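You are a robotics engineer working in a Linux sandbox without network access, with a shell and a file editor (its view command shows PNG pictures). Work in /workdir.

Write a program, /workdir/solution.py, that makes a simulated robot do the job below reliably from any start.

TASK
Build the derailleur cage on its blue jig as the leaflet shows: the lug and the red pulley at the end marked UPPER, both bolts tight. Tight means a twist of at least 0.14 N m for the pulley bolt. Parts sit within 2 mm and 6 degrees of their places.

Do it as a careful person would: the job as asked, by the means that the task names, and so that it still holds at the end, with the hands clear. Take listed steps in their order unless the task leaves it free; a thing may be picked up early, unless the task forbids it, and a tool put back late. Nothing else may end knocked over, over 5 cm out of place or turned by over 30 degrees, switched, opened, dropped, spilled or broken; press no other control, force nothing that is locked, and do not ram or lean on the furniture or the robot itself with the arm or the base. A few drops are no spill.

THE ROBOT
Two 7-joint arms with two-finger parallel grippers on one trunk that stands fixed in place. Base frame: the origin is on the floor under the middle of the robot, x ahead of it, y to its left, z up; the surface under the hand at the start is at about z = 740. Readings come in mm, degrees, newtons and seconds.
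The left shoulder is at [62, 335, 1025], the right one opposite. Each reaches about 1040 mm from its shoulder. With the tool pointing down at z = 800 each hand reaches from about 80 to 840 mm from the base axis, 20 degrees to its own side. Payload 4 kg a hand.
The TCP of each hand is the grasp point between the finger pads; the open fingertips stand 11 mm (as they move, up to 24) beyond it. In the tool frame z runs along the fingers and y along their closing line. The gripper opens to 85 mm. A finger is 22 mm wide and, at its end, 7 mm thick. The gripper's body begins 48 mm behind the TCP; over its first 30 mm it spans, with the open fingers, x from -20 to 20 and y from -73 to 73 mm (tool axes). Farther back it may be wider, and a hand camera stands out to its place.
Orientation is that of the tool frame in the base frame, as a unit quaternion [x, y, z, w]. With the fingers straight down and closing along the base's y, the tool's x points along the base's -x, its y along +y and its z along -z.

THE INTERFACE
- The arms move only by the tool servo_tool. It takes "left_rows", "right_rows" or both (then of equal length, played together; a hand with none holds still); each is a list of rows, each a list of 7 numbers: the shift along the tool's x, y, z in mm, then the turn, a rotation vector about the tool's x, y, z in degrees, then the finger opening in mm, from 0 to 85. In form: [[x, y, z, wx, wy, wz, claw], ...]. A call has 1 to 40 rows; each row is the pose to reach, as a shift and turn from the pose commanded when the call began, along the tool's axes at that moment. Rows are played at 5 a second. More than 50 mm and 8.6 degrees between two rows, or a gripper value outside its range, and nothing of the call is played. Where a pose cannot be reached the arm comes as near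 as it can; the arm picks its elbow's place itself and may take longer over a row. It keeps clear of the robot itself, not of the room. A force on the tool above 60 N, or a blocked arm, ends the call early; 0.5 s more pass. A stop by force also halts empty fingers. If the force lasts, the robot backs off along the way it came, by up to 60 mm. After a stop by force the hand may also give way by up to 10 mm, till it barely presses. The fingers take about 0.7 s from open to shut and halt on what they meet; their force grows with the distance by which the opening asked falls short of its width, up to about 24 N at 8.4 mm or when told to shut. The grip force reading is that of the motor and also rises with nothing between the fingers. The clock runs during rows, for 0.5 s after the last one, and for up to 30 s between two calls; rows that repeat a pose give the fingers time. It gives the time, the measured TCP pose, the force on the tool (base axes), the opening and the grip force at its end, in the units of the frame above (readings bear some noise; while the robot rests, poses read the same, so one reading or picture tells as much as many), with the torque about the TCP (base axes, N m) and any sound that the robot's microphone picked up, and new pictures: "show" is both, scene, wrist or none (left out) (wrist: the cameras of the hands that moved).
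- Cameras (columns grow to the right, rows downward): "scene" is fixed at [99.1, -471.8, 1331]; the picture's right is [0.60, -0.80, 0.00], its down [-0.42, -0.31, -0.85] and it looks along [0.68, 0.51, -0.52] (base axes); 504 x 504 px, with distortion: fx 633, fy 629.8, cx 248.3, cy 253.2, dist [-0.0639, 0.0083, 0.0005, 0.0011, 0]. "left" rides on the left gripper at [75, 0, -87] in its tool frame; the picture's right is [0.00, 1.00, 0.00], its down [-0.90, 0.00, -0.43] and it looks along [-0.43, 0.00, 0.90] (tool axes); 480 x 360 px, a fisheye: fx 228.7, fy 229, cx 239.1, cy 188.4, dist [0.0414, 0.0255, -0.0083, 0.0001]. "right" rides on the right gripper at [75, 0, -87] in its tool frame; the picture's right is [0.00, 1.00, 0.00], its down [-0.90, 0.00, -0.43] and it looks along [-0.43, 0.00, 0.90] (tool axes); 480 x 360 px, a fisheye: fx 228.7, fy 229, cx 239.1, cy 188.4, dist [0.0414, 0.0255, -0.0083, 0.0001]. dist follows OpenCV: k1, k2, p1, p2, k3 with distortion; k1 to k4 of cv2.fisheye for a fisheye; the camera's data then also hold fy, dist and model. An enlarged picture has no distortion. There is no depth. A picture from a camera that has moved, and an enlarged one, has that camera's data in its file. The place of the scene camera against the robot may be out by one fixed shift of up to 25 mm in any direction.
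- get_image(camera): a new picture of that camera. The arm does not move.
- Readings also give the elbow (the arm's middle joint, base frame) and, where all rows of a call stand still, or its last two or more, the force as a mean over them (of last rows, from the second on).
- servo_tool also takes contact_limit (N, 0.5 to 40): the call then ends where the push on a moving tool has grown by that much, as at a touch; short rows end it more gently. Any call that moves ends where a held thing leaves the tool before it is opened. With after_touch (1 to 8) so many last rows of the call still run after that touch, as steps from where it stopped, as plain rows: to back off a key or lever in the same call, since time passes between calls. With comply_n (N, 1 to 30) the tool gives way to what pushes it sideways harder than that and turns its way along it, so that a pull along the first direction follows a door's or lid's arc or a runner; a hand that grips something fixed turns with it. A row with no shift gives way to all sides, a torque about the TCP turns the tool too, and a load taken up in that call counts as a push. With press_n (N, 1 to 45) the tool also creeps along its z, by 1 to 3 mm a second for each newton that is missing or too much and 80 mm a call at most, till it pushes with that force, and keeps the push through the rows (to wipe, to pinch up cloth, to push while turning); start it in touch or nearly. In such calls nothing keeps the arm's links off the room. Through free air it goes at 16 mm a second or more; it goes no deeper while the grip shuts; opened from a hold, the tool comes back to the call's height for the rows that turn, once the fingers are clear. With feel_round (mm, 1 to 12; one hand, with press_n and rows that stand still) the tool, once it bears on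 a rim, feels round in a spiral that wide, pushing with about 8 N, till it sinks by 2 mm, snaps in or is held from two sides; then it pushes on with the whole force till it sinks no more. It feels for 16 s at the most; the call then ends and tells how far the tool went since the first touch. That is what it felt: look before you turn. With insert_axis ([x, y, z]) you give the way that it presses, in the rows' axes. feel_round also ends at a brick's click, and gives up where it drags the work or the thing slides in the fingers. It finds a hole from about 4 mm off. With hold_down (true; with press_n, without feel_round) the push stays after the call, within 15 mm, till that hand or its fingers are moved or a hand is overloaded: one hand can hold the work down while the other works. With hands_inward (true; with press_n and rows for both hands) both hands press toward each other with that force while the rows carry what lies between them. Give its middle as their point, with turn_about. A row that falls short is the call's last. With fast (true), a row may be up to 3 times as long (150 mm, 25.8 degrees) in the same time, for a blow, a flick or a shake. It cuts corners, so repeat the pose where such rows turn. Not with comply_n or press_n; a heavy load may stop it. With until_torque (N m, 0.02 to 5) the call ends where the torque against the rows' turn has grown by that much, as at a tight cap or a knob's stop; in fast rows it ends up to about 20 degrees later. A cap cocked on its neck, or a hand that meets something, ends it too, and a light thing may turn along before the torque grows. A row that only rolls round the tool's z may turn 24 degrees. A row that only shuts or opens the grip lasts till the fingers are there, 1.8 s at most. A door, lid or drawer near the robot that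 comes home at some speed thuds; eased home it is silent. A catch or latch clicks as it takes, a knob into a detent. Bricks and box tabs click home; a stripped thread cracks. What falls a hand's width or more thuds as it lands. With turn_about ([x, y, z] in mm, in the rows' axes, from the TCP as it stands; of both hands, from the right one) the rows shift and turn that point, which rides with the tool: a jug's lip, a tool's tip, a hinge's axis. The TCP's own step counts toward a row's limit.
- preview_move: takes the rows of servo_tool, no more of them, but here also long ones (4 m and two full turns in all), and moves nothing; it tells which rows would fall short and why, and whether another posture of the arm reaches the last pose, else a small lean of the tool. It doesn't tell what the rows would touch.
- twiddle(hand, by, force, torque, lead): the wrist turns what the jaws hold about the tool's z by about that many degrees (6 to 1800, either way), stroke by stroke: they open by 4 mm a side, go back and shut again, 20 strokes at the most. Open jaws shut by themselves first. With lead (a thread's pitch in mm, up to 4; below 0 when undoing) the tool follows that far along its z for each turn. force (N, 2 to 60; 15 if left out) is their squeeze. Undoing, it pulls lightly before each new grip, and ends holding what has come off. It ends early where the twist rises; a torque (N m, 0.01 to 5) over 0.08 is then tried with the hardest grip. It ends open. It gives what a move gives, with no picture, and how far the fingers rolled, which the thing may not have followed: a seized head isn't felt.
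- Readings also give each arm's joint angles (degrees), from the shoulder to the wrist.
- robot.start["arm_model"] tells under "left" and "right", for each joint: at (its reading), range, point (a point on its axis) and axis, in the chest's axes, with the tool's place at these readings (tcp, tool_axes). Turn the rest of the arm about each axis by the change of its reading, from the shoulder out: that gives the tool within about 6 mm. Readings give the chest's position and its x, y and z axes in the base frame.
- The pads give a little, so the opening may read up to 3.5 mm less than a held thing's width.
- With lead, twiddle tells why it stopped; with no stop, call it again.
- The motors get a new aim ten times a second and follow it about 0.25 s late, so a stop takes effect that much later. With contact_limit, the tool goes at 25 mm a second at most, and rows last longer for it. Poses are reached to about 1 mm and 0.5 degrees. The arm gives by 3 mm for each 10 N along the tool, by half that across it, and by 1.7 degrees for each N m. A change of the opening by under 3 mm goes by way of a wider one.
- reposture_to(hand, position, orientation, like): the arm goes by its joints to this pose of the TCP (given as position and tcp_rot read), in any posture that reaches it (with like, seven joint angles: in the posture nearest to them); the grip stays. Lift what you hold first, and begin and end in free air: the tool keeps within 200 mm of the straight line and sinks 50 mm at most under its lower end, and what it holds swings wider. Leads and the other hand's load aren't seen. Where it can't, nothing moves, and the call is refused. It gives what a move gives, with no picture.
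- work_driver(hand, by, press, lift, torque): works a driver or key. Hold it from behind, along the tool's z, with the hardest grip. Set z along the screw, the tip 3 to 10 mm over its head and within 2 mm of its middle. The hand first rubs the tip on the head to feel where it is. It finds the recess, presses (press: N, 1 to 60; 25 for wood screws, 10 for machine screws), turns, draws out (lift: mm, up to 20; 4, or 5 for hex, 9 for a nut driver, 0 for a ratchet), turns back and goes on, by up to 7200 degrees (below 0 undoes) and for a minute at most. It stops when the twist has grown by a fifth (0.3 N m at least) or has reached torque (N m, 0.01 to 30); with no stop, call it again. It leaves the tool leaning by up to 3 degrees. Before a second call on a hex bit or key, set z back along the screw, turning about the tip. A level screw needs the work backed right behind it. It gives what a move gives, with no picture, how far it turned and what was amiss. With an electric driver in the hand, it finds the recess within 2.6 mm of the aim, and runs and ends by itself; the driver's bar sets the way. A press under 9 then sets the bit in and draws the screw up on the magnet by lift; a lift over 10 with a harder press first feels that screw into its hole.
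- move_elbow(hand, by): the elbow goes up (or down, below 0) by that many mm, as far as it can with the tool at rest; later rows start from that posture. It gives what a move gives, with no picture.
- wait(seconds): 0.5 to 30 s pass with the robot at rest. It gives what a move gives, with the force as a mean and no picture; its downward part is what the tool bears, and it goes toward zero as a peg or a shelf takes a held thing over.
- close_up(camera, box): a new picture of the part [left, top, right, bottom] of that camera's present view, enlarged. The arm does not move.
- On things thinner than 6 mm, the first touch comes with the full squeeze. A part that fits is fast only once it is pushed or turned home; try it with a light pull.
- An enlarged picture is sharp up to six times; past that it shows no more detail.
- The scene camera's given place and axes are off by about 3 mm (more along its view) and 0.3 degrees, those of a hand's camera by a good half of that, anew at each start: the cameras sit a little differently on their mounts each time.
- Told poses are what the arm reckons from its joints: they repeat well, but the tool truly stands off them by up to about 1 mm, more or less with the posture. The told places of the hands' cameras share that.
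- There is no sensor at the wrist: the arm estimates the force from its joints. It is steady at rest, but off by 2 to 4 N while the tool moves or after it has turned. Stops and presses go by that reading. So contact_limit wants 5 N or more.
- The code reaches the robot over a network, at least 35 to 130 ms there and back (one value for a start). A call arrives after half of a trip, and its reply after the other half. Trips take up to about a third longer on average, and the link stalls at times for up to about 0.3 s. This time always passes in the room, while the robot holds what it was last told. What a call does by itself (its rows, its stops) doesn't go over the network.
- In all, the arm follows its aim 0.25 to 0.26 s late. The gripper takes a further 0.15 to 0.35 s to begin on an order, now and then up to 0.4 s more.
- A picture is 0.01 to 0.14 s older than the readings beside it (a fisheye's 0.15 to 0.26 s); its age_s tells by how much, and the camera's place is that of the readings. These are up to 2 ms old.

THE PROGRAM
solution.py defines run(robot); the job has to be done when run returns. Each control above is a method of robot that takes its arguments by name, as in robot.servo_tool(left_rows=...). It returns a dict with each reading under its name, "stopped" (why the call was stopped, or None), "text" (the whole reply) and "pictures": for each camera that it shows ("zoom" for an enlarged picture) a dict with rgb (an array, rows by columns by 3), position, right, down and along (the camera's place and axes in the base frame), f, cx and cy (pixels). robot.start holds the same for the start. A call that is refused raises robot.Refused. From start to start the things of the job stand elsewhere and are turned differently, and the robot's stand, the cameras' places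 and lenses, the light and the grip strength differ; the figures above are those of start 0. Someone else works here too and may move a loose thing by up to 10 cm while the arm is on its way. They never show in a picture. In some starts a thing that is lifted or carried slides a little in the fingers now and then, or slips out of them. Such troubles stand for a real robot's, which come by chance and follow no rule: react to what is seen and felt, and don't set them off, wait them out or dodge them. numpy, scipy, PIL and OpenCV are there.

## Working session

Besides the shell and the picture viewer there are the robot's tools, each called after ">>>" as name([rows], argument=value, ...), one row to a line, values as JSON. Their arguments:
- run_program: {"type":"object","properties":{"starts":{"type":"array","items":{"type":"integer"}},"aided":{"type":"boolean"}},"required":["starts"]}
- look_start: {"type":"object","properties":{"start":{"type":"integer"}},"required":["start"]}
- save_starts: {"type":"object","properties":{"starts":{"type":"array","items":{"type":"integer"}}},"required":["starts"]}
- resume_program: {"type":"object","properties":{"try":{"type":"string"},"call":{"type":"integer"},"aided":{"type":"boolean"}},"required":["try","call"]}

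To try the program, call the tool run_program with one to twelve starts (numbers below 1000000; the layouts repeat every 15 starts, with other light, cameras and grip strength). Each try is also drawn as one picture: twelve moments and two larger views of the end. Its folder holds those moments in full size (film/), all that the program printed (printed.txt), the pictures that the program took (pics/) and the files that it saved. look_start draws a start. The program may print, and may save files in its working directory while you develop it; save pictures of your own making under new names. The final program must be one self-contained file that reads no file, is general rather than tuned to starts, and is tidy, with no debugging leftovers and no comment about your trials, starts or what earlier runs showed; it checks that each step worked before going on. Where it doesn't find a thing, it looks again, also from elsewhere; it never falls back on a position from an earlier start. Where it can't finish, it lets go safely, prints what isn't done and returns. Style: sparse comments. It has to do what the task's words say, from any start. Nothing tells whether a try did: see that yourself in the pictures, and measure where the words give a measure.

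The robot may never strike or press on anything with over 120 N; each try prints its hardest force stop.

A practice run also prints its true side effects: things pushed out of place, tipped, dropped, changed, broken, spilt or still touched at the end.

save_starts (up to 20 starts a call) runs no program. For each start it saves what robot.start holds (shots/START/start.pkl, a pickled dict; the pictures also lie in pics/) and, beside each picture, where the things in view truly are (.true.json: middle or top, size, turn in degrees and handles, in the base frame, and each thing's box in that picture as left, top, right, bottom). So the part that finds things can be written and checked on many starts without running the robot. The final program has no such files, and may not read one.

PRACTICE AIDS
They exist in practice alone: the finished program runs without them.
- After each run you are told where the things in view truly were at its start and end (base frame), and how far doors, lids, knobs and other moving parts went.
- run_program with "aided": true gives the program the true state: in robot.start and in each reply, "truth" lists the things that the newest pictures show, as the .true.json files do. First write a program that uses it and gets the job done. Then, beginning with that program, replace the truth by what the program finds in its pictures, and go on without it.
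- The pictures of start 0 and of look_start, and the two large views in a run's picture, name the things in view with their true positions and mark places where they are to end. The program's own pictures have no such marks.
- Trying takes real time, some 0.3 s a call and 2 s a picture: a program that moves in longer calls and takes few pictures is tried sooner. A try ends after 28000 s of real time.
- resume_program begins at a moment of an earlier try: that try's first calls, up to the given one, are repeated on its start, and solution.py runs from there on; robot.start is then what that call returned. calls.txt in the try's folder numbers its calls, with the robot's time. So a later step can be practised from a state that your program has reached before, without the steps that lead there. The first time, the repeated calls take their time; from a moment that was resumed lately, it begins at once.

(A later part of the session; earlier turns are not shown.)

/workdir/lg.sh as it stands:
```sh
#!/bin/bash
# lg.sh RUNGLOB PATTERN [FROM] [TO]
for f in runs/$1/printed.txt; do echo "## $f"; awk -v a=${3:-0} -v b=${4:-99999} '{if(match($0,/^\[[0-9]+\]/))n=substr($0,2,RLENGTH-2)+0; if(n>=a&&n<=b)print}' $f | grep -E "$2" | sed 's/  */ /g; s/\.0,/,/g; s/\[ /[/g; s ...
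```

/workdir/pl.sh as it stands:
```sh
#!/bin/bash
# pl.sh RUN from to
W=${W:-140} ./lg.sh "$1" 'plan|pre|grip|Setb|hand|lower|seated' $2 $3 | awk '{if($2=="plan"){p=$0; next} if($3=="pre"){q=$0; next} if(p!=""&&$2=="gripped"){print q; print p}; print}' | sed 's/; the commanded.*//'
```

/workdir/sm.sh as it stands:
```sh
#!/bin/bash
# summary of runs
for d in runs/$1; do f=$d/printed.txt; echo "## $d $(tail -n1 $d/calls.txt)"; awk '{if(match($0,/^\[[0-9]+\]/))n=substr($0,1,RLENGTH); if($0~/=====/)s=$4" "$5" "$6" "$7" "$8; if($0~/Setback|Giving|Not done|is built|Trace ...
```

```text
start 24: the program ran to its end; ended at 332 s after 325 calls; force stops 0; side effects: none; picture: runs/039_start24/film.png
truly, at the start (base frame, mm): outer cage plate middle [651.0, 114.0, 767.0], turned -90.0 degrees; inner cage plate middle [738.0, 114.0, 761.0], turned -92.0 degrees; upper pulley middle [708.0, -215.0, 762.0], turned -90.0 degrees; pulley bush middle [660.0, -215.0, 762.0], turned -90.0 degrees; dust shield middle [626.0, -198.0, 761.0], turned -90.0 degrees; dust shield middle [626.0, -274.0, 761.0], turned -90.0 degrees; lower pulley middle [708.0, -293.0, 762.0], turned -90.0 degrees; pulley bush middle [660.0, -295.0, 762.0], turned -90.0 degrees; dust shield middle [626.0, -236.0, 761.0], turned -90.0 degrees; dust shield middle [626.0, -312.0, 761.0], turned -90.0 degrees; pulley bolt middle [757.0, -91.0, 747.0], turned -149.0 degrees; pulley bolt middle [758.0, -219.0, 755.0], turned -91.0 degrees; nineteen tooth sprocket middle [628.0, -456.0, 788.0], turned 90.0 degrees; seventeen tooth sprocket middle [683.0, -456.0, 784.0], turned 90.0 degrees; hex driver middle [768.0, -303.0, 815.0], turned -90.0 degrees; fifteen tooth sprocket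 middle [628.0, -572.0, 780.0], turned 90.0 degrees
truly, at the end (base frame, mm): outer cage plate middle [691.0, -65.0, 781.0], turned -91.0 degrees; inner cage plate middle [738.0, 114.0, 761.0], turned -92.0 degrees; upper pulley middle [708.0, -215.0, 762.0], turned -90.0 degrees; pulley bush middle [660.0, -215.0, 762.0], turned -90.0 degrees; dust shield middle [539.0, -67.0, 743.0], turned -89.0 degrees; dust shield middle [539.0, -68.0, 745.0], turned -52.0 degrees; lower pulley middle [708.0, -293.0, 762.0], turned -90.0 degrees; pulley bush middle [660.0, -295.0, 762.0], turned -90.0 degrees; dust shield middle [539.0, -69.0, 747.0], turned -101.0 degrees; dust shield middle [538.0, -68.0, 741.0], turned -65.0 degrees; pulley bolt middle [757.0, -91.0, 747.0], turned -149.0 degrees; pulley bolt middle [758.0, -219.0, 755.0], turned -91.0 degrees; fifteen tooth sprocket middle [628.0, -572.0, 780.0], turned 90.0 degrees; nineteen tooth sprocket middle [628.0, -456.0, 788.0], turned 90.0 degrees; twenty-one tooth sprocket middle [683.0, -572.0, 793.0], turned 90.0 degrees; seventeen tooth sprocket middle [683.0, -456.0, 784.0], turned 90.0 degrees
                                                                                                                                                                                                                                                                                                                                                                                                                                                                                                                                                                                                                                                                                                                                                                                                                                                                                                                                                                                                                                                                                                                                                                                                                                                                    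                                                                                                                                                                                                                                                                                                                                                                                                                                                                                                                                                                                                                                                                                                                                                                                                                                                                                                                                                                                                                                                                                                                                                                                                                                                                                                                              .

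start 25: the program ran to its end; ended at 604 s after 356 calls; force stops 0; side effects: none; picture: runs/039_start25/film.png
truly, at the start (base frame, mm): outer cage plate middle [601.0, 313.0, 767.0], turned -90.0 degrees; inner cage plate middle [698.0, 314.0, 761.0], turned -87.0 degrees; upper pulley middle [658.0, -15.0, 762.0], turned -90.0 degrees; pulley bush middle [610.0, -15.0, 762.0], turned -90.0 degrees; dust shield middle [576.0, 2.0, 761.0], turned -90.0 degrees; dust shield middle [576.0, -74.0, 761.0], turned -90.0 degrees; lower pulley middle [658.0, -93.0, 762.0], turned -90.0 degrees; pulley bush middle [610.0, -95.0, 762.0], turned -90.0 degrees; dust shield middle [576.0, -36.0, 761.0], turned -90.0 degrees; dust shield middle [576.0, -112.0, 761.0], turned -89.0 degrees; pulley bolt middle [740.0, 66.0, 747.0], turned -81.0 degrees; pulley bolt middle [759.0, -34.0, 747.0], turned -26.0 degrees; nineteen tooth sprocket middle [578.0, -257.0, 788.0], turned 90.0 degrees; hex driver middle [718.0, -103.0, 815.0], turned -90.0 degrees; seventeen tooth sprocket middle [633.0, -257.0, 784.0], turned 90.0 degrees; twenty-five tooth sprocket middle [687.0, -257.0, 801.0], turned 90.0 degrees
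truly, at the end (base frame, mm): outer cage plate middle [641.0, 134.0, 781.0], turned -90.0 degrees; inner cage plate middle [587.0, 124.0, 741.0], turned -90.0 degrees; upper pulley middle [636.0, 176.0, 784.0], turned -15.0 degrees; pulley bush middle [638.0, 176.0, 781.0], turned -72.0 degrees; dust shield middle [638.0, 176.0, 778.0], turned -72.0 degrees; dust shield middle [555.0, 191.0, 741.0], turned -8.0 degrees; lower pulley middle [638.0, 84.0, 784.0], turned -67.0 degrees; pulley bush middle [639.0, 84.0, 781.0], turned -90.0 degrees; dust shield middle [638.0, 84.0, 778.0], turned -89.0 degrees; dust shield middle [637.0, 84.0, 787.0], turned -86.0 degrees; pulley bolt middle [740.0, 66.0, 747.0], turned -81.0 degrees; pulley bolt middle [759.0, -34.0, 747.0], turned -26.0 degrees; fifteen tooth sprocket middle [578.0, -372.0, 780.0], turned 90.0 degrees; nineteen tooth sprocket middle [578.0, -257.0, 788.0], turned 90.0 degrees; twenty-one tooth sprocket middle [633.0, -372.0, 793.0], turned 90.0 degrees; seventeen tooth sprocket middle [633.0, -257.0, 784.0], turned 90.0 degrees
                                                                                                                                                                                                                                                                                                                                                                                                                                                                                                                                                                                                                                                                                                                                                                                                                                                                                                                                                                                                                                                                                                                                                                                                                                                                                                                                     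                                                                                                                                                                                                                                                                                                                                                                                                                                                                                                                                                                                                                                                                                                                                                                                                                                                                                                                                                                                                                                                                                                                                                                                                                                                             .

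start 27: the program ran to its end; ended at 998 s after 642 calls; force stops 0; side effects: none; picture: runs/039_start27/film.png
truly, at the start (base frame, mm): outer cage plate middle [651.0, 214.0, 767.0], turned -90.0 degrees; inner cage plate middle [749.0, 215.0, 761.0], turned -99.0 degrees; upper pulley middle [708.0, -115.0, 762.0], turned -90.0 degrees; pulley bush middle [660.0, -115.0, 762.0], turned -90.0 degrees; dust shield middle [626.0, -98.0, 761.0], turned -90.0 degrees; dust shield middle [626.0, -174.0, 761.0], turned -90.0 degrees; lower pulley middle [708.0, -193.0, 762.0], turned -90.0 degrees; pulley bush middle [660.0, -195.0, 762.0], turned -90.0 degrees; dust shield middle [626.0, -136.0, 761.0], turned -90.0 degrees; dust shield middle [626.0, -212.0, 761.0], turned -90.0 degrees; pulley bolt middle [809.0, -24.0, 747.0], turned -154.0 degrees; pulley bolt middle [851.0, -116.0, 747.0], turned 12.0 degrees; nineteen tooth sprocket middle [628.0, -356.0, 788.0], turned 90.0 degrees; seventeen tooth sprocket middle [683.0, -356.0, 784.0], turned 90.0 degrees; fifteen tooth sprocket middle [628.0, -472.0, 780.0], turned 90.0 degrees; hex driver middle [768.0, -203.0, 815.0], turned -90.0 degrees
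truly, at the end (base frame, mm): outer cage plate middle [691.0, 35.0, 781.0], turned -90.0 degrees; inner cage plate middle [688.0, 31.0, 787.0], turned -90.0 degrees; upper pulley middle [687.0, 76.0, 781.0], turned -65.0 degrees; lower pulley middle [688.0, -16.0, 781.0], turned -1.0 degrees; pulley bolt middle [688.0, 76.0, 787.0], turned -154.0 degrees; pulley bolt middle [688.0, -16.0, 787.0], turned 43.0 degrees; fifteen tooth sprocket middle [628.0, -472.0, 780.0], turned 90.0 degrees; nineteen tooth sprocket middle [628.0, -356.0, 788.0], turned 90.0 degrees; twenty-one tooth sprocket middle [683.0, -472.0, 793.0], turned 90.0 degrees; seventeen tooth sprocket middle [683.0, -356.0, 784.0], turned 90.0 degrees
                                                                                                                                                                                                                                                                                                                                                                                                                                                                                                                                                                                                                                                                                                                                                                                                                                                                                                                                                                                                                                                                                                                                                                                                                                                                                                                                                                                                                                                                                                                                                                                                                                                                                                                                    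                                                                                                                                                                                                                                                                                                                                                                                                                                                                                                                                                                                                                                                                                                                                                                                                                                                              .

start 28: the program ran to its end; ended at 1335 s after 860 calls; force stops 0; side effects: none; picture: runs/039_start28/film.png
truly, at the start (base frame, mm): outer cage plate middle [651.0, 263.0, 767.0], turned -90.0 degrees; inner cage plate middle [721.0, 266.0, 757.0], turned -90.0 degrees; upper pulley middle [708.0, -65.0, 762.0], turned -90.0 degrees; pulley bush middle [660.0, -65.0, 762.0], turned -90.0 degrees; dust shield middle [626.0, -48.0, 761.0], turned -90.0 degrees; dust shield middle [626.0, -124.0, 761.0], turned -88.0 degrees; lower pulley middle [708.0, -143.0, 762.0], turned -90.0 degrees; pulley bush middle [660.0, -145.0, 762.0], turned -90.0 degrees; dust shield middle [626.0, -86.0, 761.0], turned -90.0 degrees; dust shield middle [626.0, -162.0, 761.0], turned -86.0 degrees; pulley bolt middle [759.0, 62.0, 747.0], turned 125.0 degrees; pulley bolt middle [766.0, -2.0, 747.0], turned -118.0 degrees; nineteen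 tooth sprocket middle [628.0, -307.0, 788.0], turned 90.0 degrees; seventeen tooth sprocket middle [683.0, -307.0, 784.0], turned 90.0 degrees; hex driver middle [768.0, -153.0, 815.0], turned -90.0 degrees; twenty-five tooth sprocket middle [737.0, -307.0, 801.0], turned 90.0 degrees
truly, at the end (base frame, mm): outer cage plate middle [691.0, 84.0, 781.0], turned -89.0 degrees; inner cage plate middle [687.0, 80.0, 789.0], turned -90.0 degrees; upper pulley middle [687.0, 126.0, 781.0], turned -148.0 degrees; lower pulley middle [688.0, 34.0, 781.0], turned -71.0 degrees; dust shield middle [689.0, 34.0, 785.0], turned -55.0 degrees; pulley bolt middle [689.0, 34.0, 788.0], turned 121.0 degrees; pulley bolt middle [687.0, 126.0, 787.0], turned -98.0 degrees; fifteen tooth sprocket middle [628.0, -422.0, 780.0], turned 90.0 degrees; nineteen tooth sprocket middle [628.0, -307.0, 788.0], turned 90.0 degrees; twenty-one tooth sprocket middle [683.0, -422.0, 793.0], turned 90.0 degrees; seventeen tooth sprocket middle [683.0, -307.0, 784.0], turned 90.0 degrees
                                                                                                                                                                                                                                                                                                                                                                                                                                                                                                                                                                                                                                                                                                                                                                                                                                                                                                                                                                                                                                                                                                                                                                                                                                                                                                                                                                    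                                                                                                                                                                                                                                                                                                                                                                                                                                                                                                                                                                                                                                                                                                                                                                                                                                                                                                                                                                                                                                                                                                                                                                                                                              .

start 29: the program ran to its end; ended at 589 s after 316 calls; force stops 0; side effects: none; picture: runs/039_start29/film.png
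truly, at the start (base frame, mm): outer cage plate middle [651.0, 164.0, 767.0], turned -90.0 degrees; inner cage plate middle [719.0, 169.0, 756.0], turned -90.0 degrees; upper pulley middle [708.0, -165.0, 762.0], turned -90.0 degrees; pulley bush middle [660.0, -165.0, 762.0], turned -90.0 degrees; dust shield middle [626.0, -148.0, 761.0], turned -90.0 degrees; dust shield middle [626.0, -224.0, 761.0], turned -90.0 degrees; lower pulley middle [708.0, -243.0, 762.0], turned -90.0 degrees; pulley bush middle [660.0, -245.0, 762.0], turned -90.0 degrees; dust shield middle [626.0, -186.0, 761.0], turned -90.0 degrees; dust shield middle [626.0, -262.0, 761.0], turned -90.0 degrees; pulley bolt middle [847.0, -60.0, 747.0], turned -59.0 degrees; pulley bolt middle [813.0, -192.0, 747.0], turned -131.0 degrees; nineteen tooth sprocket middle [628.0, -406.0, 788.0], turned 90.0 degrees; seventeen tooth sprocket middle [683.0, -406.0, 784.0], turned 90.0 degrees; fifteen tooth sprocket middle [628.0, -522.0, 780.0], turned 90.0 degrees; twenty-five tooth sprocket middle [737.0, -407.0, 801.0], turned 90.0 degrees
truly, at the end (base frame, mm): outer cage plate middle [691.0, -15.0, 781.0], turned -91.0 degrees; inner cage plate middle [657.0, -30.0, 749.0], turned 77.0 degrees; upper pulley middle [689.0, 26.0, 781.0], turned -49.0 degrees; pulley bush middle [689.0, 26.0, 781.0], turned -74.0 degrees; dust shield middle [689.0, 26.0, 785.0], turned -75.0 degrees; dust shield middle [687.0, -66.0, 778.0], turned -73.0 degrees; lower pulley middle [687.0, -66.0, 781.0], turned 0.0 degrees; pulley bush middle [687.0, -66.0, 781.0], turned -59.0 degrees; dust shield middle [689.0, 26.0, 778.0], turned -74.0 degrees; dust shield middle [687.0, -66.0, 785.0], turned -60.0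 degrees; pulley bolt middle [847.0, -60.0, 747.0], turned -59.0 degrees; pulley bolt middle [813.0, -192.0, 747.0], turned -131.0 degrees; fifteen tooth sprocket middle [628.0, -522.0, 780.0], turned 90.0 degrees; nineteen tooth sprocket middle [628.0, -406.0, 788.0], turned 90.0 degrees; twenty-one tooth sprocket middle [683.0, -522.0, 793.0], turned 90.0 degrees; seventeen tooth sprocket middle [683.0, -406.0, 784.0], turned 90.0 degrees
                                                                                                                                                                                                                                                                                                                                                                                                                                                                                                                                                                                                                                                                                                                                                                                                                                                                                                                                                                                                                                                                                                                                                                                                                                                                                                                                                                                                                                                                                                                                                                                                                                                                                                                                                                                                                                                                                                                                                                                                                                   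                                                                                                                                                                                                                                                                                                                                                                                                                                                                                                                                                               .
```

```bash
cd /workdir; H=12 W=100 ./sm.sh '039_*'; grep -h elbow runs/039_*/printed.txt | awk '{print}' | sort -k4 | tail -5; grep elbow runs/039_start24/printed.txt
```

```text
## runs/039_start15 1144 1499.1 s servo_tool
[359] Setback: the bolt is not where it was seen.
[390] Setback: the fingers missed the bolt.
[396] Setback: the bolt is not where it was seen.
[799] A bolt is tight, at about 0.32 N m.
2 [912] Setback: row 9 steps farther than a row can; nothing moved.
[1125] A bolt is tight, at about 0.22 N m.
[1145] The cage is built and both bolts are tight.
## runs/039_start16 810 1127.6 s servo_tool
[213] Setback: the fingers missed the dust shield.
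[220] Setback: the dust shield is not where it was seen.
[686] A bolt is tight, at about 0.26 N m.
[784] A bolt is tight, at about 0.25 N m.
[809] The cage is built and both bolts are tight.
## runs/039_start17 670 1046.1 s servo_tool
[235] [235] servo_tool left hand out of reach, approached as far as the arm can: row 2 (row 2: joint
[469] A bolt is tight, at about 0.37 N m.
[650] A bolt is tight, at about 0.47 N m.
[669] The cage is built and both bolts are tight.
## runs/039_start18 554 868.8 s servo_tool
[456] A bolt is tight, at about 0.26 N m.
[533] A bolt is tight, at about 0.23 N m.
[553] The cage is built and both bolts are tight.
## runs/039_start20 829 1164.2 s servo_tool
2 [188] Setback: the fingers missed the dust shield.
[234] Setback: the dust shield is not where it was seen.
[358] [358] servo_tool stopped in row 13 (left hand): the held thing left the tool; the commanded po
[358] Setback: the fingers met something while turning the bolt.
[510] A bolt is tight, at about 0.40 N m.
[791] A bolt is tight, at about 0.51 N m.
[828] The cage is built and both bolts are tight.
## runs/039_start22 778 1609.8 s servo_tool
[236] [236] servo_tool stopped in row 5 (left hand): the held thing left the tool; the commanded pos
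[236] Setback: the left hand did not get where it was sent.
[236] Setback: the inner plate is no longer in the fingers.
[261] [261] servo_tool stopped in row 4 (left hand): the held thing left the tool; the commanded pos
[261] Setback: the inner plate is no longer in the fingers.
[277] Setback: the fingers missed the inner plate.
[283] Setback: the inner plate is not where it was seen.
[296] Setback: the fingers missed the inner plate.
[303] Setback: the inner plate is not where it was seen.
[412] Setback: the bolt has turned in the fingers.
2 [444] Setback: the bolt is not where it was seen.
[545] Setback: the fingers missed the bolt.
## runs/039_start23 589 1006.5 s servo_tool
[216] Setback: the fingers missed the dust shield.
[316] [316] servo_tool stopped in row 12 (left hand): the held thing left the tool; the commanded po
[316] Setback: the fingers met something while turning the bolt.
[477] A bolt is tight, at about 0.39 N m.
[572] A bolt is tight, at about 0.51 N m.
[583] [583] servo_tool heard: thud
[588] The cage is built and both bolts are tight.
## runs/039_start24 325 332.4 s servo_tool
[39] [39] servo_tool right hand out of reach, approached as far as the arm can: row 10 (row 10: join
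[40] [40] servo_tool right hand out of reach, approached as far as the arm can: row 1 (row 1: joint 
[40] Setback: the right hand did not get where it was sent.
[41] [41] servo_tool right hand out of reach, approached as far as the arm can: row 1 (row 1: joint 
[91] [91] servo_tool right hand out of reach, approached as far as the arm can: row 10 (row 10: join
[92] [92] servo_tool right hand out of reach, approached as far as the arm can: row 1 (row 1: joint 
[92] Setback: the right hand did not get where it was sent.
[109] [109] servo_tool right hand out of reach, approached as far as the arm can: row 6 (row 6: join
[110] [110] servo_tool right hand out of reach, approached as far as the arm can: row 1 (row 1: join
[110] Setback: the right hand did not get where it was sent.
[119] [119] servo_tool right hand out of reach, approached as far as the arm can: row 7 (row 7: join
[120] [120] servo_tool right hand out of reach, approached as far as the arm can: row 1 (row 1: join
## runs/039_start25 356 604.3 s servo_tool
[251] Setback: the inner plate is no longer in the fingers.
[252] [252] servo_tool stopped in row 3 (left hand): the held thing left the tool; the commanded pos
[271] Setback: the fingers missed the inner plate.
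[280] [280] servo_tool stopped in row 2 (left hand): the held thing left the tool; the commanded pos
[280] Setback: the fingers missed the inner plate.
[287] Setback: the inner plate is not where it was seen.
[299] Setback: the fingers missed the inner plate.
13 [306] Setback: the inner plate lies where the fingers cannot take it.
[355] Giving up: the inner plate could not be fitted.
[355] Not done: fitting the inner plate; fitting the bolt at UPPER; screwing in the bolt at UPPER; f
## runs/039_start27 642 997.9 s servo_tool
[422] A bolt is tight, at about 0.33 N m.
[598] A bolt is tight, at about 0.68 N m.
[641] The cage is built and both bolts are tight.
## runs/039_start28 860 1334.5 s servo_tool
[329] Setback: the bolt at UPPER does not sit right.
[431] Setback: the bolt is not where it was seen.
[751] A bolt is tight, at about 0.30 N m.
[829] A bolt is tight, at about 0.76 N m.
[855] Setback: the cage is not seen to lie on its jig.
[859] The cage is built and both bolts are tight.
## runs/039_start29 316 588.6 s servo_tool
[250] [250] servo_tool stopped in row 21 (right hand): the held thing left the tool; the commanded p
[250] Setback: the inner plate is no longer in the fingers.
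16 [255] Setback: the inner plate lies where the fingers cannot take it.
[315] Giving up: the inner plate could not be fitted.
[315] Not done: fitting the inner plate; fitting the bolt at UPPER; screwing in the bolt at UPPER; f
[736] elbow [473.9, 403.4, 997.1] [707.5, -24.4, 782.7]
[40] elbow [384.0, 407.9, 1282.0] [646.8, 313.1, 810.8]
[240] elbow [57.0, 450.7, 1427.8] [339.5, 369.5, 1010.4]
[741] elbow [458.1, 465.9, 1012.0] [719.4, 85.7, 817.1]
[749] elbow [317.0, 584.0, 1240.9] [429.4, 273.7, 970.8]
```

```bash
cd /workdir; W=230 ./lg.sh 039_start24 'plan|reach|Setb|found|grip' 36 135 | head -40; grep "out of reach" runs/039_start17/printed.txt | cut -c1-250;  W=150 ./lg.sh 039_start17 'plan|grip' 220 240
```

```text
## runs/039_start24/printed.txt
[38] T found red pulley [708 -215 762.0] err [0.9 -1.7 0.5] tilt 0 0 yaw 16 -90.0
[38] T found dust shield [626 -236 761.0] err [-0.3 -1.3 -0.1] tilt 0 0 yaw 0 -90.0
[38] T found dust shield [626 -274 761.0] err [-0.3 -1.8 -0.1] tilt 0 0 yaw 0 -90.0
[38] T found purple pulley [708 -293 762.0] err [0.7 -2.5 0.5] tilt 0 0 yaw 14 -90.0
[38] T found dust shield [626 -198 761.0] err [0.2 -0.9 -0.1] tilt 0 0 yaw 0 -90.0
[38] T found dust shield [626 -312 761.0] err [-0.6 -2.3 -0.1] tilt 0 0 yaw 0 -90.0
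[38] T found bush [660 -215 762.0] err [0.4 -1.1 0.5] tilt 0 0 yaw 0 -90.0
[38] T found bush [660 -295 762.0] err [-0. -1.9 0.5] tilt 0 0 yaw 0 -90.0
[38] T found bolt [758 -219 755.0] err [0.2 -1.3 0.5] tilt 0 0 yaw 0 -91.0
[38] T found bolt [757 -91 747.0] err [1. -0.9 0.5] tilt 0 0 yaw 0 -149.0
[38] plan outer plate [649.37 109.31 761.5 ] True 1.62 right pick(90 15) drop(90 15) local[-0. 0. -4.3] open 28 False
[39] right hand out of reach approached as far as the arm can: row 10 (row 10: joint 1 at its end (1 is at the shoulder); short by 19.0 mm and 8.0 degrees)
[40] right hand out of reach approached as far as the arm can: row 1 (row 1: joint 1 at its end (1 is at the shoulder); short by 29.0 mm and 7.0 degrees)
Setback: the right hand did not get where it was sent.
[40] plan outer plate [649.37 109.31 761.5 ] True 2.11 left pick(-90 20) drop(-90 20) local[-0. -0. -3.4] open 28 False
[41] right hand out of reach approached as far as the arm can: row 1 (row 1: joint 1 at its end (1 is at the shoulder); short by 9.0 mm and 0.0 degrees)
[46] plan outer plate [648.85 108.82 761.5 ] True 1.02 left pick(-90 20) drop(-90 20) local[0. 0. -3.4] open 28 False
[49] gripped 19.9 [0.5 -0.4 1. ] [0.55 0.2 0.48] [0.17 0.49 21.26]
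[81] plan dust shield [625.4 -314.29 760.85] True 1.68 right pick(0 0) drop(30 0) local[0. 0. -2.8] open 28 False
[86] plan dust shield [625.78 -312.3 760.85] True 0.6 right pick(0 0) drop(30 0) local[0. 0. -2.8] open 28 False
[89] gripped 19.9 [1.1 0.5 -0.6] [0.12 0.4 0.22] [1.08 -0.09 21.65]
[91] right hand out of reach approached as far as the arm can: row 10 (row 10: joint 1 at its end (1 is at the shoulder); short by 10.0 mm and 1.0 degrees)
[92] right hand out of reach approached as far as the arm can: row 1 (row 1: joint 1 at its end (1 is at the shoulder); short by 19.0 mm and 2.0 degrees)
Setback: the right hand did not get where it was sent.
[109] right hand out of reach approached as far as the arm can: row 6 (row 6: joint 1 at its end (1 is at the shoulder); short by 15.0 mm and 1.0 degrees)
[110] right hand out of reach approached as far as the arm can: row 1 (row 1: joint 1 at its end (1 is at the shoulder); short by 31.0 mm and 1.0 degrees)
Setback: the right hand did not get where it was sent.
[110] plan dust shield [626.23 -198.89 760.85] True 1.31 right pick(15 0) drop(15 0) local[-0. 0. -2.8] open 28 False
[114] plan dust shield [626.19 -198.17 760.85] True 0.61 right pick(15 0) drop(15 0) local[-0. -0. -2.8] open 28 False
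[117] gripped 19.5 [-1.7 0.2 0.9] [-0.29 0.47 -0.08] [0.12 0.56 21.25]
[119] right hand out of reach approached as far as the arm can: row 7 (row 7: joint 1 at its end (1 is at the shoulder); short by 22.0 mm and 0.0 degrees)
[120] right hand out of reach approached as far as the arm can: row 1 (row 1: joint 1 at its end (1 is at the shoulder); short by 24.0 mm and 0.0 degrees)
Setback: the right hand did not get where it was sent.
[235]   servo_tool left hand out of reach, approached as far as the arm can: row 2 (row 2: joint 6 at its end (1 is at the shoulder); short by 6.0 mm and 0.0 degrees)
## runs/039_start17/printed.txt
[221] plan inner plate [667.25 164.21 756.48] False 1.5 left pick(-90 10) drop(-45 10) local[-0. 0. -6.] open 28 False
[226] plan inner plate [667.09 163.55 756.42] False 0.42 left pick(-90 10) drop(-45 10) local[0. -0. -6.] open 28 False
[229] gripped 2.8 [0.9 -1.3 1.8] [0.81 -0.55 0.73] [-0.31 0.28 18.2 ]
[239] plan inner plate [442.43 -19.38 741.5 ] True 3.56 left pick(-121 0) drop(-90 0) local[-0. -0. -1.] open 28 True
```

```bash
cd /workdir; ./pl.sh 039_start25 135 320; ./pl.sh 039_start29 215 262; ./lg.sh 039_start25 'found' 240 312;./lg.sh 039_start29 'found' 240 260
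```

```text
## runs/039_start25/printed.txt
[139] T seated bush [637 84 781.0] err [-0.5 0.3 0.5] tilt 0 0 yaw 0 -88.0
[144] T pre red pulley [658 -15 762.0] err [0.4 -0. 0.5] tilt 0 0 yaw 16 -90.0
[144] plan red pulley [658.39 -15.02 762.5 ] True 0.43 left pick(-25 15) drop(49 15) local[0. -0. -5.3] open 57.0 False
[147] gripped 49.0 [-1.4 -0.4 -1. ] [-0.21 -0.11 -0.01] [0.24 -0.2 15.79]
[152] in hand [0.24 -0.1 15.61] [0. -0.1 -0.18] 1.02 0.77
[152] T hand red pulley [640 178 798.0] err [-0.1 -0.2 0.6] tilt 1 0 yaw 90 -17.0
[154] stopped in row 7 (left hand): touch
[154] lowered 0 [0.63 0.17 11.25] (5.7 10.7 5.2) [-0.9 1.5 1.4] 49.0
[157] in hand [0.31 -0.13 15.47] [0.07 -0.03 -0.14] 1.1 0.81
[157] T hand red pulley [639 177 795.0] err [0.5 0.8 0.5] tilt 0 1 yaw 90 -17.0
[159] stopped in row 7 (left hand): touch
[159] lowered 1 [0.41 -0.35 11.39] (5.7 10.7 5.2) [-0.8 1.9 1.7] 49.0
[162] stopped in row 7 (left hand): touch
[162] lowered 2 [1.01 0.75 11.59] (5.7 10.7 5.2) [-0.3 -0.3 0.7] 49.0
[165] lowered 3 [-0.46 -1.43 6.2 ] (5.7 10.7 5.2) [-1.2 -0.2 3.7] 49.0
[171] T seated red pulley [639 176 781.0] err [0.6 0.9 2.1] tilt 0 0 yaw 24 -17.0
[175] T pre purple pulley [658 -93 762.0] err [-0.9 0.3 0.5] tilt 0 0 yaw 14 -90.0
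[175] plan purple pulley [657.08 -92.72 762.5 ] True 0.5 left pick(-62 15) drop(-42 15) local[-0. 0. -5.3] open 65.0 False
[178] gripped 56.4 [2.1 -0.6 0.6] [0.06 -0.3 -0.09] [-0.27 -0.09 14.32]
[183] in hand [0.28 -0.03 14.34] [0.55 -0.03 0.02] 0.44 0.78
[183] T hand purple pulley [638 83 799.0] err [-0.5 0.3 0. ] tilt 0 0 yaw 34 -70.0
[185] lowered 0 [0.82 -0.56 10.06] (5.7 10.7 5.2) [-1.6 0.6 6.5] 56.4
[188] in hand [0.36 -0.04 14.3 ] [0.08 -0. -0.04] 0.56 0.8
[188] T hand purple pulley [637 84 793.0] err [-0.5 0.2 0.6] tilt 0 0 yaw 34 -70.0
[190] lowered 1 [-0.01 0.01 5.79] (5.7 10.7 5.2) [1.1 -0.3 0.3] 56.4
[196] T seated purple pulley [637 84 781.0] err [-0.4 -0.1 1.8] tilt 0 0 yaw 6 -70.0
[200] T pre dust shield [576 -74 761.0] err [-0.3 0.5 -0.1] tilt 0 0 yaw 0 -90.0
[200] plan dust shield [575.68 -73.52 760.85] True 0.65 left pick(-45 0) drop(15 0) local[-0. 0. -2.8] open 28 False
[203] gripped 20.1 [1. 1.6 1.7] [-0.18 0.32 -0.48] [0.27 -0.44 20.95]
[208] in hand [0.87 -0.04 20.94] [0.61 -0.04 -0.01] 0.29 0.69
[208] T hand dust shield [641 177 797.0] err [-0.6 0.3 0.2] tilt 1 1 yaw 60 -31.0
[210] lowered 0 [-0.58 -0.34 9.86] (9 13.35 9.4) [-0.6 -2.1 2.1] 20.1
[216] T seated dust shield [639 176 785.0] err [0.7 0.7 1.4] tilt 0 0 yaw 0 -29.0
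[220] T pre dust shield [576 -112 761.0] err [-1. -0.1 -0.1] tilt 0 0 yaw 0 -89.0
[220] plan dust shield [575.03 -112.07 760.85] True 0.77 left pick(-30 5) drop(-30 5) local[-4. -0. -2.2] open 28 False
[223] gripped 19.7 [-0.4 -1.2 0.8] [-0.21 0.3 -0.15] [-3.65 0.12 21.92]
[228] in hand [-3.08 0.2 21.97] [0.57 0.2 0.05] 0.14 0.66
[228] T hand dust shield [637 84 796.0] err [0.6 -0.4 1. ] tilt 0 3 yaw -1 -89.0
[230] lowered 0 [-0.24 0.04 11.04] (9 13.35 9.4) [-0.5 -0.4 2.6] 19.7
[236] T seated dust shield [637 84 785.0] err [-0.2 0.2 1. ] tilt 0 0 yaw 0 -88.0
[240] T pre inner plate [698 314 761.0] err [-0.6 -0.3 0.5] tilt 0 0 yaw 93 -87.0
[240] plan inner plate [697.41 313.72 761.5 ] True 0.9 left pick(-87 5) drop(-90 5) local[-0. -0. -3.1] open 28 False
[243] gripped 20.1 [-1.3 0. 0.3] [-0.32 -0.38 -0.4 ] [-0.32 -0.32 20.75]
[249] in hand [-0.21 -0.08 20.84] [0.1 -0.08 0.09] 0.83 0.78
[249] T hand inner plate [637 130 795.0] err [-0.3 0.3 2.4] tilt 1 2 yaw 89 -90.0
[251] stopped in row 4 (left hand): touch
[251] lowered 0 [1.95 -0.38 19. ] (11.4 14 10.6) [-1.4 -0.4 4.4] 0.0
Setback: the inner plate is no longer in the fingers.
[252] stopped in row 3 (left hand): the held thing left the tool
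[268] T pre inner plate [631 130 788.0] err [-0.5 0.1 2.4] tilt 0 17 yaw 90 -90.0
[268] plan inner plate [630.51 130.05 790.37] True 0.76 left pick(-90 5) drop(-90 5) local[-0. -0. -3.1] open 28 False
[271] gripped 0.0 [-2.8 0.5 3.7] [-0.72 -0.01 2.63] [0.04 0.26 21.42]
Setback: the fingers missed the inner plate.
[280] stopped in row 2 (left hand): the held thing left the tool
[277] T pre inner plate [625 129 787.0] err [-0.7 0.2 0.9] tilt 0 16 yaw 92 -88.0
[277] plan inner plate [624.3 129.23 787.86] True 1.45 left pick(-88 -10) drop(-90 -10) local[4. 0. -2.8] open 28 False
[280] gripped 0.0 [-1.6 1.2 1.3] [-0.3 -0.02 0.57] [4.39 -0.2 21.1 ]
Setback: the fingers missed the inner plate.
Setback: the inner plate is not where it was seen.
[296] T pre inner plate [592 124 746.0] err [-1.1 0.2 2. ] tilt 26 19 yaw -90 -90.0
[296] plan inner plate [590.91 124.17 748.02] False 2.11 left pick(-89 0) drop(-45 0) local[7.5 -0. -1.8] open 28 False
[299] gripped 0.0 [0.1 0.7 0.2] [0.26 0.13 0.05] [7.73 0.24 23.68]
Setback: the fingers missed the inner plate.
Setback: the inner plate lies where the fingers cannot take it.
Setback: the inner plate lies where the fingers cannot take it.
Setback: the inner plate lies where the fingers cannot take it.
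Setback: the inner plate lies where the fingers cannot take it.
## runs/039_start29/printed.txt
[215] lowered 0 [-0.28 -0.11 9.65] (9 13.35 9.4) [1.2 1.5 -1.1] 20.0
[221] T seated dust shield [687 -66 785.0] err [0.8 -0.2 0.1] tilt 0 0 yaw 0 -60.0
[226] T pre inner plate [719 169 756.0] err [0.5 -1.3 1.1] tilt 34 33 yaw -90 -90.0
[226] plan inner plate [719.46 167.72 757.06] False 0.56 left pick(-90 10) drop(-45 10) local[0. -0. -6.] open 28 False
[229] gripped 2.8 [1.9 1.1 0.6] [0.25 -0.12 0.18] [0. 0.05 17.92]
[244] T pre inner plate [537 -20 741.0] err [0.7 -0.5 0.5] tilt 0 0 yaw 151 -29.0
[244] plan inner plate [537.69 -20.55 741.5 ] True 3.25 right pick(-29 0) drop(90 0) local[-0. 0. -1.] open 28 True
[248] gripped 20.0 [-1.2 -0.7 5.4] [0.21 0.05 -1.13] [-0.5 0.38 22.8 ]
[250] stopped in row 21 (right hand): the held thing left the tool
Setback: the inner plate is no longer in the fingers.
Setback: the inner plate lies where the fingers cannot take it.
Setback: the inner plate lies where the fingers cannot take it.
## runs/039_start25/printed.txt
[264] T found inner plate [631 130 788.0] err [0.2 0.8 3. ] tilt 0 17 yaw 90 -90.0
[292] T found inner plate [592 124 746.0] err [-0.5 0.8 0.7] tilt 0 19 yaw 90 -90.0
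[311] T found inner plate [587 124 741.0] err [0.1 0.8 0.5] tilt 0 0 yaw 90 -90.0
## runs/039_start29/printed.txt
[255] T found inner plate [657 -30 749.0] err [1. 0.2 -1.5] tilt 0 180 yaw 77 77.0
[259] T found inner plate [657 -30 749.0] err [0.5 0. -1.5] tilt 0 180 yaw 77 77.0
```

```bash
cd /workdir; ./pl.sh 039_start22 225 560 | grep -v "in hand" | cut -c1-125; grep -h "T hand" runs/03[5-9]*/printed.txt | sed 's/.*T hand //; s/\[[^]]*\] err \[ *[-0-9.]* *[-0-9.]* *\([-0-9.]*\) *\].*/ \1/' | awk '{k=$1 $2; if(NF==2)k=$1; a[k]=a[k]" "$NF} END{for(k in a)print k,a[k]}' | cut -c1-600
```

```text
## runs/039_start22/printed.txt
[226] T seated dust shield [638 -15 785.0] err [0.8 -0.2 0.9] tilt 0 0 yaw 0 -74.0
[231] T pre inner plate [693 215 761.0] err [0.8 -0.2 0.5] tilt 0 0 yaw 90 -90.0
[231] plan inner plate [693.8 214.76 761.5 ] True 0.93 left pick(-90 5) drop(-90 5) local[-0. -0. -3.1] open 28 False
[234] gripped 20.0 [-0.7 1.6 -0.2] [0.09 -0.32 -0.5 ] [-0.37 -0.03 21.05]
[236] stopped in row 5 (left hand): the held thing left the tool
Setback: the left hand did not get where it was sent.
Setback: the inner plate is no longer in the fingers.
[247] T pre inner plate [653 209 749.0] err [0.9 0.3 0.5] tilt 0 180 yaw 109 -71.0
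[247] plan inner plate [653.94 209.27 749.5 ] True 3.19 left pick(-71 0) drop(90 0) local[-0. -0. -1.] open 28 True
[251] gripped 20.0 [-1.7 0. 4.8] [0.56 -0.17 -0.83] [0.13 0.58 23.6 ]
[257] T hand inner plate [640 31 799.0] err [-0.7 -0.3 -1.5] tilt 1 180 yaw -90 90.0
[259] lowered 0 [0.45 -0.04 13.51] (11.4 14 10.6) [-0.8 0.6 3.8] 20.0
[261] stopped in row 4 (left hand): the held thing left the tool
Setback: the inner plate is no longer in the fingers.
[274] T pre inner plate [659 31 784.0] err [1.5 -0.5 3.1] tilt 0 164 yaw 83 83.0
[274] plan inner plate [660.49 30.54 787.08] True 1.43 left pick(-97 0) drop(90 0) local[-0. -0. -4.] open 28 False
[277] gripped 0.0 [-1.2 0.8 0.8] [0.01 -0.04 0.09] [-0.03 0.07 20.22]
Setback: the fingers missed the inner plate.
Setback: the inner plate is not where it was seen.
[292] T pre inner plate [686 21 747.0] err [0.9 -1. -0.7] tilt 0 170 yaw 63 63.0
[292] plan inner plate [686.88 20.03 746.31] True 5.76 left pick(63 0) drop(90 0) local[-7.5 0. -0.4] open 28 True
[296] gripped 0.0 [-1.7 1.1 7.8] [-0.04 -0.03 1.16] [-7.24 -0.61 25.4 ]
Setback: the fingers missed the inner plate.
Setback: the inner plate is not where it was seen.
[312] T pre inner plate [698 15 746.0] err [0.6 0. -0.2] tilt 0 172 yaw 69 69.0
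[312] plan inner plate [698.63 15.01 745.84] True 2.18 left pick(-111 20) drop(-90 20) local[-7.5 -0. -3. ] open 28 False
[315] gripped 20.0 [0.2 1.1 0.1] [-0.03 0.22 -0.36] [-7.27 -0.18 21.04]
[323] T hand inner plate [639 31 797.0] err [-0.1 -0.8 0.6] tilt 1 172 yaw 90 90.0
[325] lowered 0 [0.12 -0.17 12.14] (11.4 14 10.6) [-0.4 -0.7 2.3] 20.0
[331] T seated inner plate [639 30 786.0] err [-0. 0.6 0.9] tilt 0 179 yaw 90 90.0
[335] T pre bolt [678 -60 747.0] err [0.2 -0.4 0.5] tilt 0 0 yaw 0 88.0
[335] plan bolt [678.22 -60.41 752. ] True 0.3 left pick(-45 15) drop(-30 15) local[-0. 0. -5.] open 16 False
[338] gripped 8.1 [0.3 2. 0.8] [0.36 0.03 -0.01] [0.62 0.24 19.3 ]
[343] T hand bolt [638 76 804.0] err [-0.5 -0. -0.5] tilt 0 1 yaw 15 104.0
[345] stopped in row 10 (left hand): touch
[348] stopped in row 6 (left hand): touch
[348] lowered 0 [0.31 0.07 24.2 ] (20.5 25.2 20.3) [-1.1 0.8 2.1] 8.1
[351] T hand bolt [639 76 801.0] err [-0.2 -0.4 0. ] tilt 0 1 yaw 15 104.0
[353] stopped in row 10 (left hand): touch
[356] lowered 1 [0.57 -0.24 24.32] (20.5 25.2 20.3) [0.7 0.6 4.7] 8.1
[359] lowered 2 [1.44 -0.93 24.31] (20.5 25.2 20.3) [-0.4 -0.2 5.8] 8.1
[362] lowered 3 [-1.16 0.47 20.51] (20.5 25.2 20.3) [1.2 -1.4 1.2] 8.1
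[368] T seated bolt [638 76 792.0] err [0.6 -1.1 -0.7] tilt 0 0 yaw 0 104.0
[404] T pre bolt [806 -116 747.0] err [0.2 0.5 0.5] tilt 0 0 yaw 0 100.0
[404] plan bolt [806.21 -115.53 752. ] True 0.4 right pick(15 20) drop(30 20) local[0. 0. -4.5] open 16 False
[407] gripped 8.1 [0.2 0.1 -0.1] [0.02 0.41 -0.36] [-0.1 0.33 19.85]
[412] T hand bolt [638 -15 805.0] err [1. 0.3 -0.2] tilt 30 1 yaw 11 115.0
Setback: the bolt has turned in the fingers.
Setback: the bolt is not where it was seen.
Setback: the bolt is not where it was seen.
[542] T pre bolt [495 31 743.0] err [199.9 -64.4 4.5] tilt 180 78 yaw 0 115.0
[542] plan bolt [694.95 -33.38 743. ] False 3.41 left pick(73 -38) drop(-85 20) local[9.2 -0. -2.1] open 16 False
[545] gripped 0.0 [-1.4 1. 1.6] [0.01 0.26 1. ] [9.99 0.1 23.57]
Setback: the fingers missed the bolt.
Setback: the bolt is not where it was seen.
outerplate  -0. 0.4 0.3 0.1 -0. 0.1 -0.3 -0.1 0.3 0. 0.3 0.1 0.1 4. 3.6 -0.3 1.1 0.1 0.2 -0.8 0.1 -0.1 -0.4 0.1 0.8 0.7 -0.2 5. 0.3 0.9 -0.3
dustshield  0.7 0.1 -0.5 0.1 0.1 0.6 -0.2 -0. 0.8 -0.5 0.6 1.7 -0.3 -0.6 1. -0. -0.1 0.7 0.5 0.2 -0.8 -1.1 -1.2 -1. 1. -0. -0. -0.5 0.1 -0.5 -0.1 0.1 -0.6 0.3 -0.7 -0.6 -0.2 -0.4 -0.2 0. -0.8 0.8 0.8 -0.2 -0.7 0.1 1.3 -0.2 0.1 -0.2 -0.2 0. -0.1 -0.7 1.1 1.1 0.7 1. 1.5 -0.6 0.8 0.3 -0.8 -0.5 -1.1 -0.1 0.1 1.4 -0.8 -0.2 -0.2 -0.2 -0.4 -0.1 -0.2 1.5 1.7 0.8 0.5 0.6 -0.2 -0.5 0.6 0.9 3. 1.3 2.2 0.8 1.5 0.6 1.3 2. 1.9 -0.2 -0.2 -0.2 0.3 -0.1 -0.2 -0.6 -0.8 -0.4 0.1 0.2 1. 1.2 0.4 0.4 -0.8 -1.2 0.2 1.2 -0.8 0.5 0.2 0.1 1.3 -1.1 -0.2 -0.4 0.9 -0.6 1. 0.1 -0.9 -1. 0.3 -0.7 -0.4 -0.8 -2. -2. -0.4 -0.1 
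bush  -0.3 0.2 1. -0.6 -0.5 -0.2 0. -0.7 -0.1 -0.2 0.3 -0.1 0.2 -0.3 0.3 -1.4 -2. -0.1 0.5 0.7 0.4 0.2 -2.2 -1.5 0.2 -0.2 1.3 0.9 0.3 -0.1 -0.5 0.5 0.1 -0.1 -0.5 0.2 -0.2 0.6 0.4 0.6 0.3 0.6 -0.2 0. 0.4 0. 0.2 0.8 0.4 0. 0.1 -0.1 -0.4
bolt  0.2 0.2 0.6 -0.4 0.6 0.2 -0.4 0.7 -0.9 -0.3 -2.7 0.1 -0.4 0.2 1.4 -0.6 0.2 0.6 -0. 0.2 -0.6 -1.2 -0. -0.3 0.2 0.3 2.1 0.1 0.3 0.3 -0.1 0.7 0.1 -0.4 -0.3 -0.6 0.3 -0.2 -0.6 -0.1 -0.5 -0.3 0.2 0.2 0. -0.5 0. -0.2 -0. 0.1 -0.2 -0.6 0.6 -0.5 0.3 0.5 0.3 5.3
redpulley  -0.1 0.6 -0.5 -0.2 0.1 -0.2 0.7 0.9 0.9 3.2 3.2 3.2 3.1 3.5 0.5 2.8 2.3 0.1 -0.2 -0.3 0.2 1. 0.9 -0. 0.1 0.9 0.5 0.9 0.6 0.5 0.2 1.6 1.3 -1.4
innerplate  0.5 0.1 0.6 0.3 0.7 0.1 -0.4 -0.4 -0.3 -0.4 -0.4 1.1 -0.2 0.4 0.1 0.2 0.3 -1.5 0.6 0.2 2.4 -0.4 0.4
purplepulley  0.6 0. 0.2 0.3 -0.2 -0.3 0.3 0.9 1.5 0.8 0.3 0.7 -0.2 0.6 2.3 -0.1 1.1 1. 0. 0.6 0.4 0.1 -0.2
```

```bash
cd /workdir; ./pl.sh 039_start28 222 620 | grep -v "in hand\|touch" | cut -c1-125; ./lg.sh 039_start28 'head|final|inspect inner' 330 900 | grep -v 'inspect bolt'| cut -c1-100; ./lg.sh 039_start23 '.' 573 590 | cut -c1-100;  ./lg.sh 039_start22 'seen' 412 470
```

```text
## runs/039_start28/printed.txt
[222] lowered 0 [0.12 0.22 10.05] (9 13.35 9.4) [0.1 -1.5 1.6] 20.0
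[228] T seated dust shield [689 126 785.0] err [0.3 -1.2 1.7] tilt 0 0 yaw 0 -58.0
[232] T pre dust shield [626 -162 761.0] err [-0.4 -0.5 -0.1] tilt 0 0 yaw 0 -86.0
[232] plan dust shield [625.59 -162.47 760.85] True 1.26 left pick(-45 10) drop(-15 10) local[-7.5 -0. -2.2] open 28 False
[235] gripped 20.0 [-1.7 -0.2 0.4] [-0.29 -0.03 -0.32] [-7.35 -0.19 21.81]
[240] T hand dust shield [687 34 797.0] err [-0.3 -0.8 -0.4] tilt 0 1 yaw 30 -56.0
[242] lowered 0 [0.56 -0.21 13.35] (9 13.35 9.4) [0.4 0.6 5.1] 20.0
[245] T hand dust shield [688 33 794.0] err [-0.7 0.1 -0.2] tilt 0 1 yaw 30 -56.0
[247] lowered 1 [0.27 0.09 10.06] (9 13.35 9.4) [0.3 0.4 2.5] 20.0
[253] T seated dust shield [688 34 785.0] err [-0.3 -0.9 0.5] tilt 0 0 yaw 0 -55.0
[257] T pre inner plate [721 266 757.0] err [1. -0.2 0.4] tilt 39 39 yaw -90 -90.0
[257] plan inner plate [722.01 265.77 757.43] False 0.62 left pick(-90 10) drop(-45 10) local[0. 0. -6.] open 28 False
[260] gripped 2.9 [0.9 1.2 1.3] [-0.72 -0.37 -0.18] [-0.24 -0.61 18.11]
[274] T pre inner plate [538 80 741.0] err [0.6 -0.6 0.5] tilt 0 0 yaw 150 -30.0
[274] plan inner plate [538.55 79.39 741.5 ] True 2.76 left pick(-30 0) drop(-90 0) local[-0. 0. -1.] open 28 True
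[278] gripped 20.0 [0.4 1. 5.1] [1.45 -0.49 -0.23] [-0. -0.38 23.1 ]
[284] T hand inner plate [689 81 797.0] err [0.5 -0. 0.4] tilt 1 0 yaw 90 -90.0
[286] lowered 0 [-0.34 -0.17 12.27] (11.4 14 10.6) [-0.4 0.2 0.8] 20.0
[292] T seated inner plate [689 80 787.0] err [0.4 -0.7 1.5] tilt 0 0 yaw 89 -90.0
[296] T pre bolt [759 62 747.0] err [0.6 -0.6 0.5] tilt 0 0 yaw 0 125.0
[296] plan bolt [759.58 61.4 752. ] True 0.31 left pick(-15 15) drop(-15 15) local[-0. 0. -5.] open 16 False
[299] gripped 8.1 [-2.3 -0.8 1.3] [-0.19 -0.21 -0.51] [0.45 -0.17 18.76]
[304] T hand bolt [688 125 804.0] err [0.3 -0.3 0.6] tilt 0 0 yaw 0 125.0
[309] lowered 0 [0.72 -0.3 24.32] (20.5 25.2 20.3) [-1.7 1.6 5.6] 8.1
[312] T hand bolt [689 125 801.0] err [-0.3 -0.3 -0.5] tilt 0 0 yaw 0 126.0
[317] lowered 1 [1.04 -0.56 24.1 ] (20.5 25.2 20.3) [-1. -1. 5.8] 8.1
[320] lowered 2 [2.03 -0.7 24.2 ] (20.5 25.2 20.3) [0.8 0.9 5.5] 8.1
[323] lowered 3 [-1.27 0.95 20.97] (20.5 25.2 20.3) [1. 0.8 3.2] 8.1
[329] T seated bolt [689 125 792.0] err [0.6 -0.4 3.5] tilt 0 0 yaw 0 134.0
Setback: the bolt at UPPER does not sit right.
[333] T pre bolt [689 125 792.0] err [-0.8 -0.1 0.7] tilt 180 0 yaw 0 134.0
[333] plan bolt [688.23 124.86 788.15] False 9.52 left pick(-13 0) drop(85 58) local[0. 0. 0.5] open 16 True
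[337] gripped 8.1 [-0.7 2.8 5.6] [0.97 0.14 0.07] [0.01 0.15 25.35]
[369] T pre bolt [766 -2 747.0] err [0.8 0.1 0.5] tilt 0 0 yaw 0 -118.0
[369] plan bolt [766.82 -1.91 752. ] True 0.38 left pick(-30 15) drop(-15 15) local[0. -0. -5.] open 16 False
[372] gripped 8.1 [0.2 -1. 0.3] [-0.23 0.17 0.29] [0.61 0.16 19.19]
[377] T hand bolt [687 126 804.0] err [0.2 -0.2 0.3] tilt 0 0 yaw 15 -103.0
[382] lowered 0 [0.4 -0.66 24.11] (20.5 25.2 20.3) [-1.6 1.4 4.9] 8.1
[385] T hand bolt [688 125 801.0] err [-0.3 0.4 0.5] tilt 0 0 yaw 15 -103.0
[390] lowered 1 [0.39 -0.01 20.2 ] (20.5 25.2 20.3) [1. 0.3 -0.2] 8.1
[396] T seated bolt [688 126 792.0] err [0.8 -0.4 1.7] tilt 0 0 yaw 0 -104.0
Setback: the bolt is not where it was seen.
[458] T pre bolt [618 107 743.0] err [0.9 -0.6 0.6] tilt 78 78 yaw 7 71.0
[458] plan bolt [623.14 105.24 744.51] False 0.44 left pick(-15 10) drop(-85 10) local[-0. 0. -2.3] open 16 False
[461] gripped 8.1 [0.1 -0.2 0.4] [0.29 -0.26 -0.14] [-0.33 -0.09 22.08]
[494] T pre bolt [539 85 743.0] err [0.1 -0.6 0.6] tilt 78 78 yaw -84 2.0
[494] plan bolt [539.56 80. 744.52] True 5.14 right pick(95 58) drop(-90 -20) local[-9.2 -0. -5. ] open 16 False
[497] gripped 8.1 [-0.3 0.1 1.2] [-0.07 0.13 0.51] [-9.74 -0.02 19.75]
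[503] T hand bolt [686 32 804.0] err [0.9 1.1 0.3] tilt 2 1 yaw 89 169.0
[508] lowered 0 [0.78 -0.13 24.64] (20.5 25.2 20.3) [0.1 -0.3 2.4] 8.1
[511] T hand bolt [686 32 801.0] err [0.7 2.6 5.3] tilt 0 2 yaw 89 169.0
[516] lowered 1 [0.31 0.74 24.13] (20.5 25.2 20.3) [-2.6 -1.8 4.7] 8.1
[519] lowered 2 [-0.07 -1.27 24.92] (20.5 25.2 20.3) [0.2 -0.6 1.6] 8.1
[522] lowered 3 [0.45 2.4 22.7 ] (20.5 25.2 20.3) [-0.8 0.6 4.6] 8.1
[528] T seated bolt [687 34 792.0] err [0.8 0.7 -1.5] tilt 0 0 yaw 0 167.0
## runs/039_start28/printed.txt
[400] T head bolt [688 126 792.0] err [0.5 -0.4 0.1] tilt 0 0 yaw 0 -104.0
[427] T head bolt [689 126 787.0] err [0.3 -0.7 0. ] tilt 0 0 yaw 0 -102.0
[533] T head bolt [687 34 792.0] err [0.4 -0.8 -1.2] tilt 0 0 yaw 0 167.0
[560] T head bolt [689 34 788.0] err [0.1 -0.8 -0.4] tilt 0 0 yaw 0 135.0
[855] inspect inner plate [-1.11 -1.25 3.91] 0.0 0.71
[859] inspect inner plate [-1.34 -0.46 2.9 ] 0.0 0.76
[859] T final inner plate [687 80 789.0] err [1.1 -0.8 0.8] tilt 0 0 yaw 90 -90.0
## runs/039_start23/printed.txt
[573] ===== putting the driver back 95.76
[577] stopped in row 8 (right hand): touch
[577] tube [0. 0. 0.] [0.65 -0.27 -0.62] [1.9 0.2 -0.7]
[580] stopped in row 11 (right hand): touch
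[580] tube [2.12 0.59 0. ] [2.63 0.05 -11.32] [1.4 0.3 1.3]
[581] stopped in row 5 (right hand): touch
[582] stopped in row 5 (right hand): touch
[582] tube end [2.65 0.03 -11.32] [0.1 1.1 -1.4]
[583] heard: thud
[584] ===== checking the cage 95.85
[584] plan inner plate [688.55 30.4 786.9 ] True 1.98 right pick(90 15) drop(90 15) local[-4. 0. -2.
[588] inspect inner plate [-0.59 0.04 0.87] 0.0 0.83
[588] T final inner plate [688 30 787.0] err [-0. 0.4 0.8] tilt 0 0 yaw 90 -90.0
The cage is built and both bolts are tight.
. .
## runs/039_start22/printed.txt
[439] seen bolt [499.61 32.62 744.51] 78.5 -27.56 0.81
Setback: the bolt is not where it was seen.
[467] seen bolt [499.11 32.52 744.52] 78.5 -32.82 0.78
```

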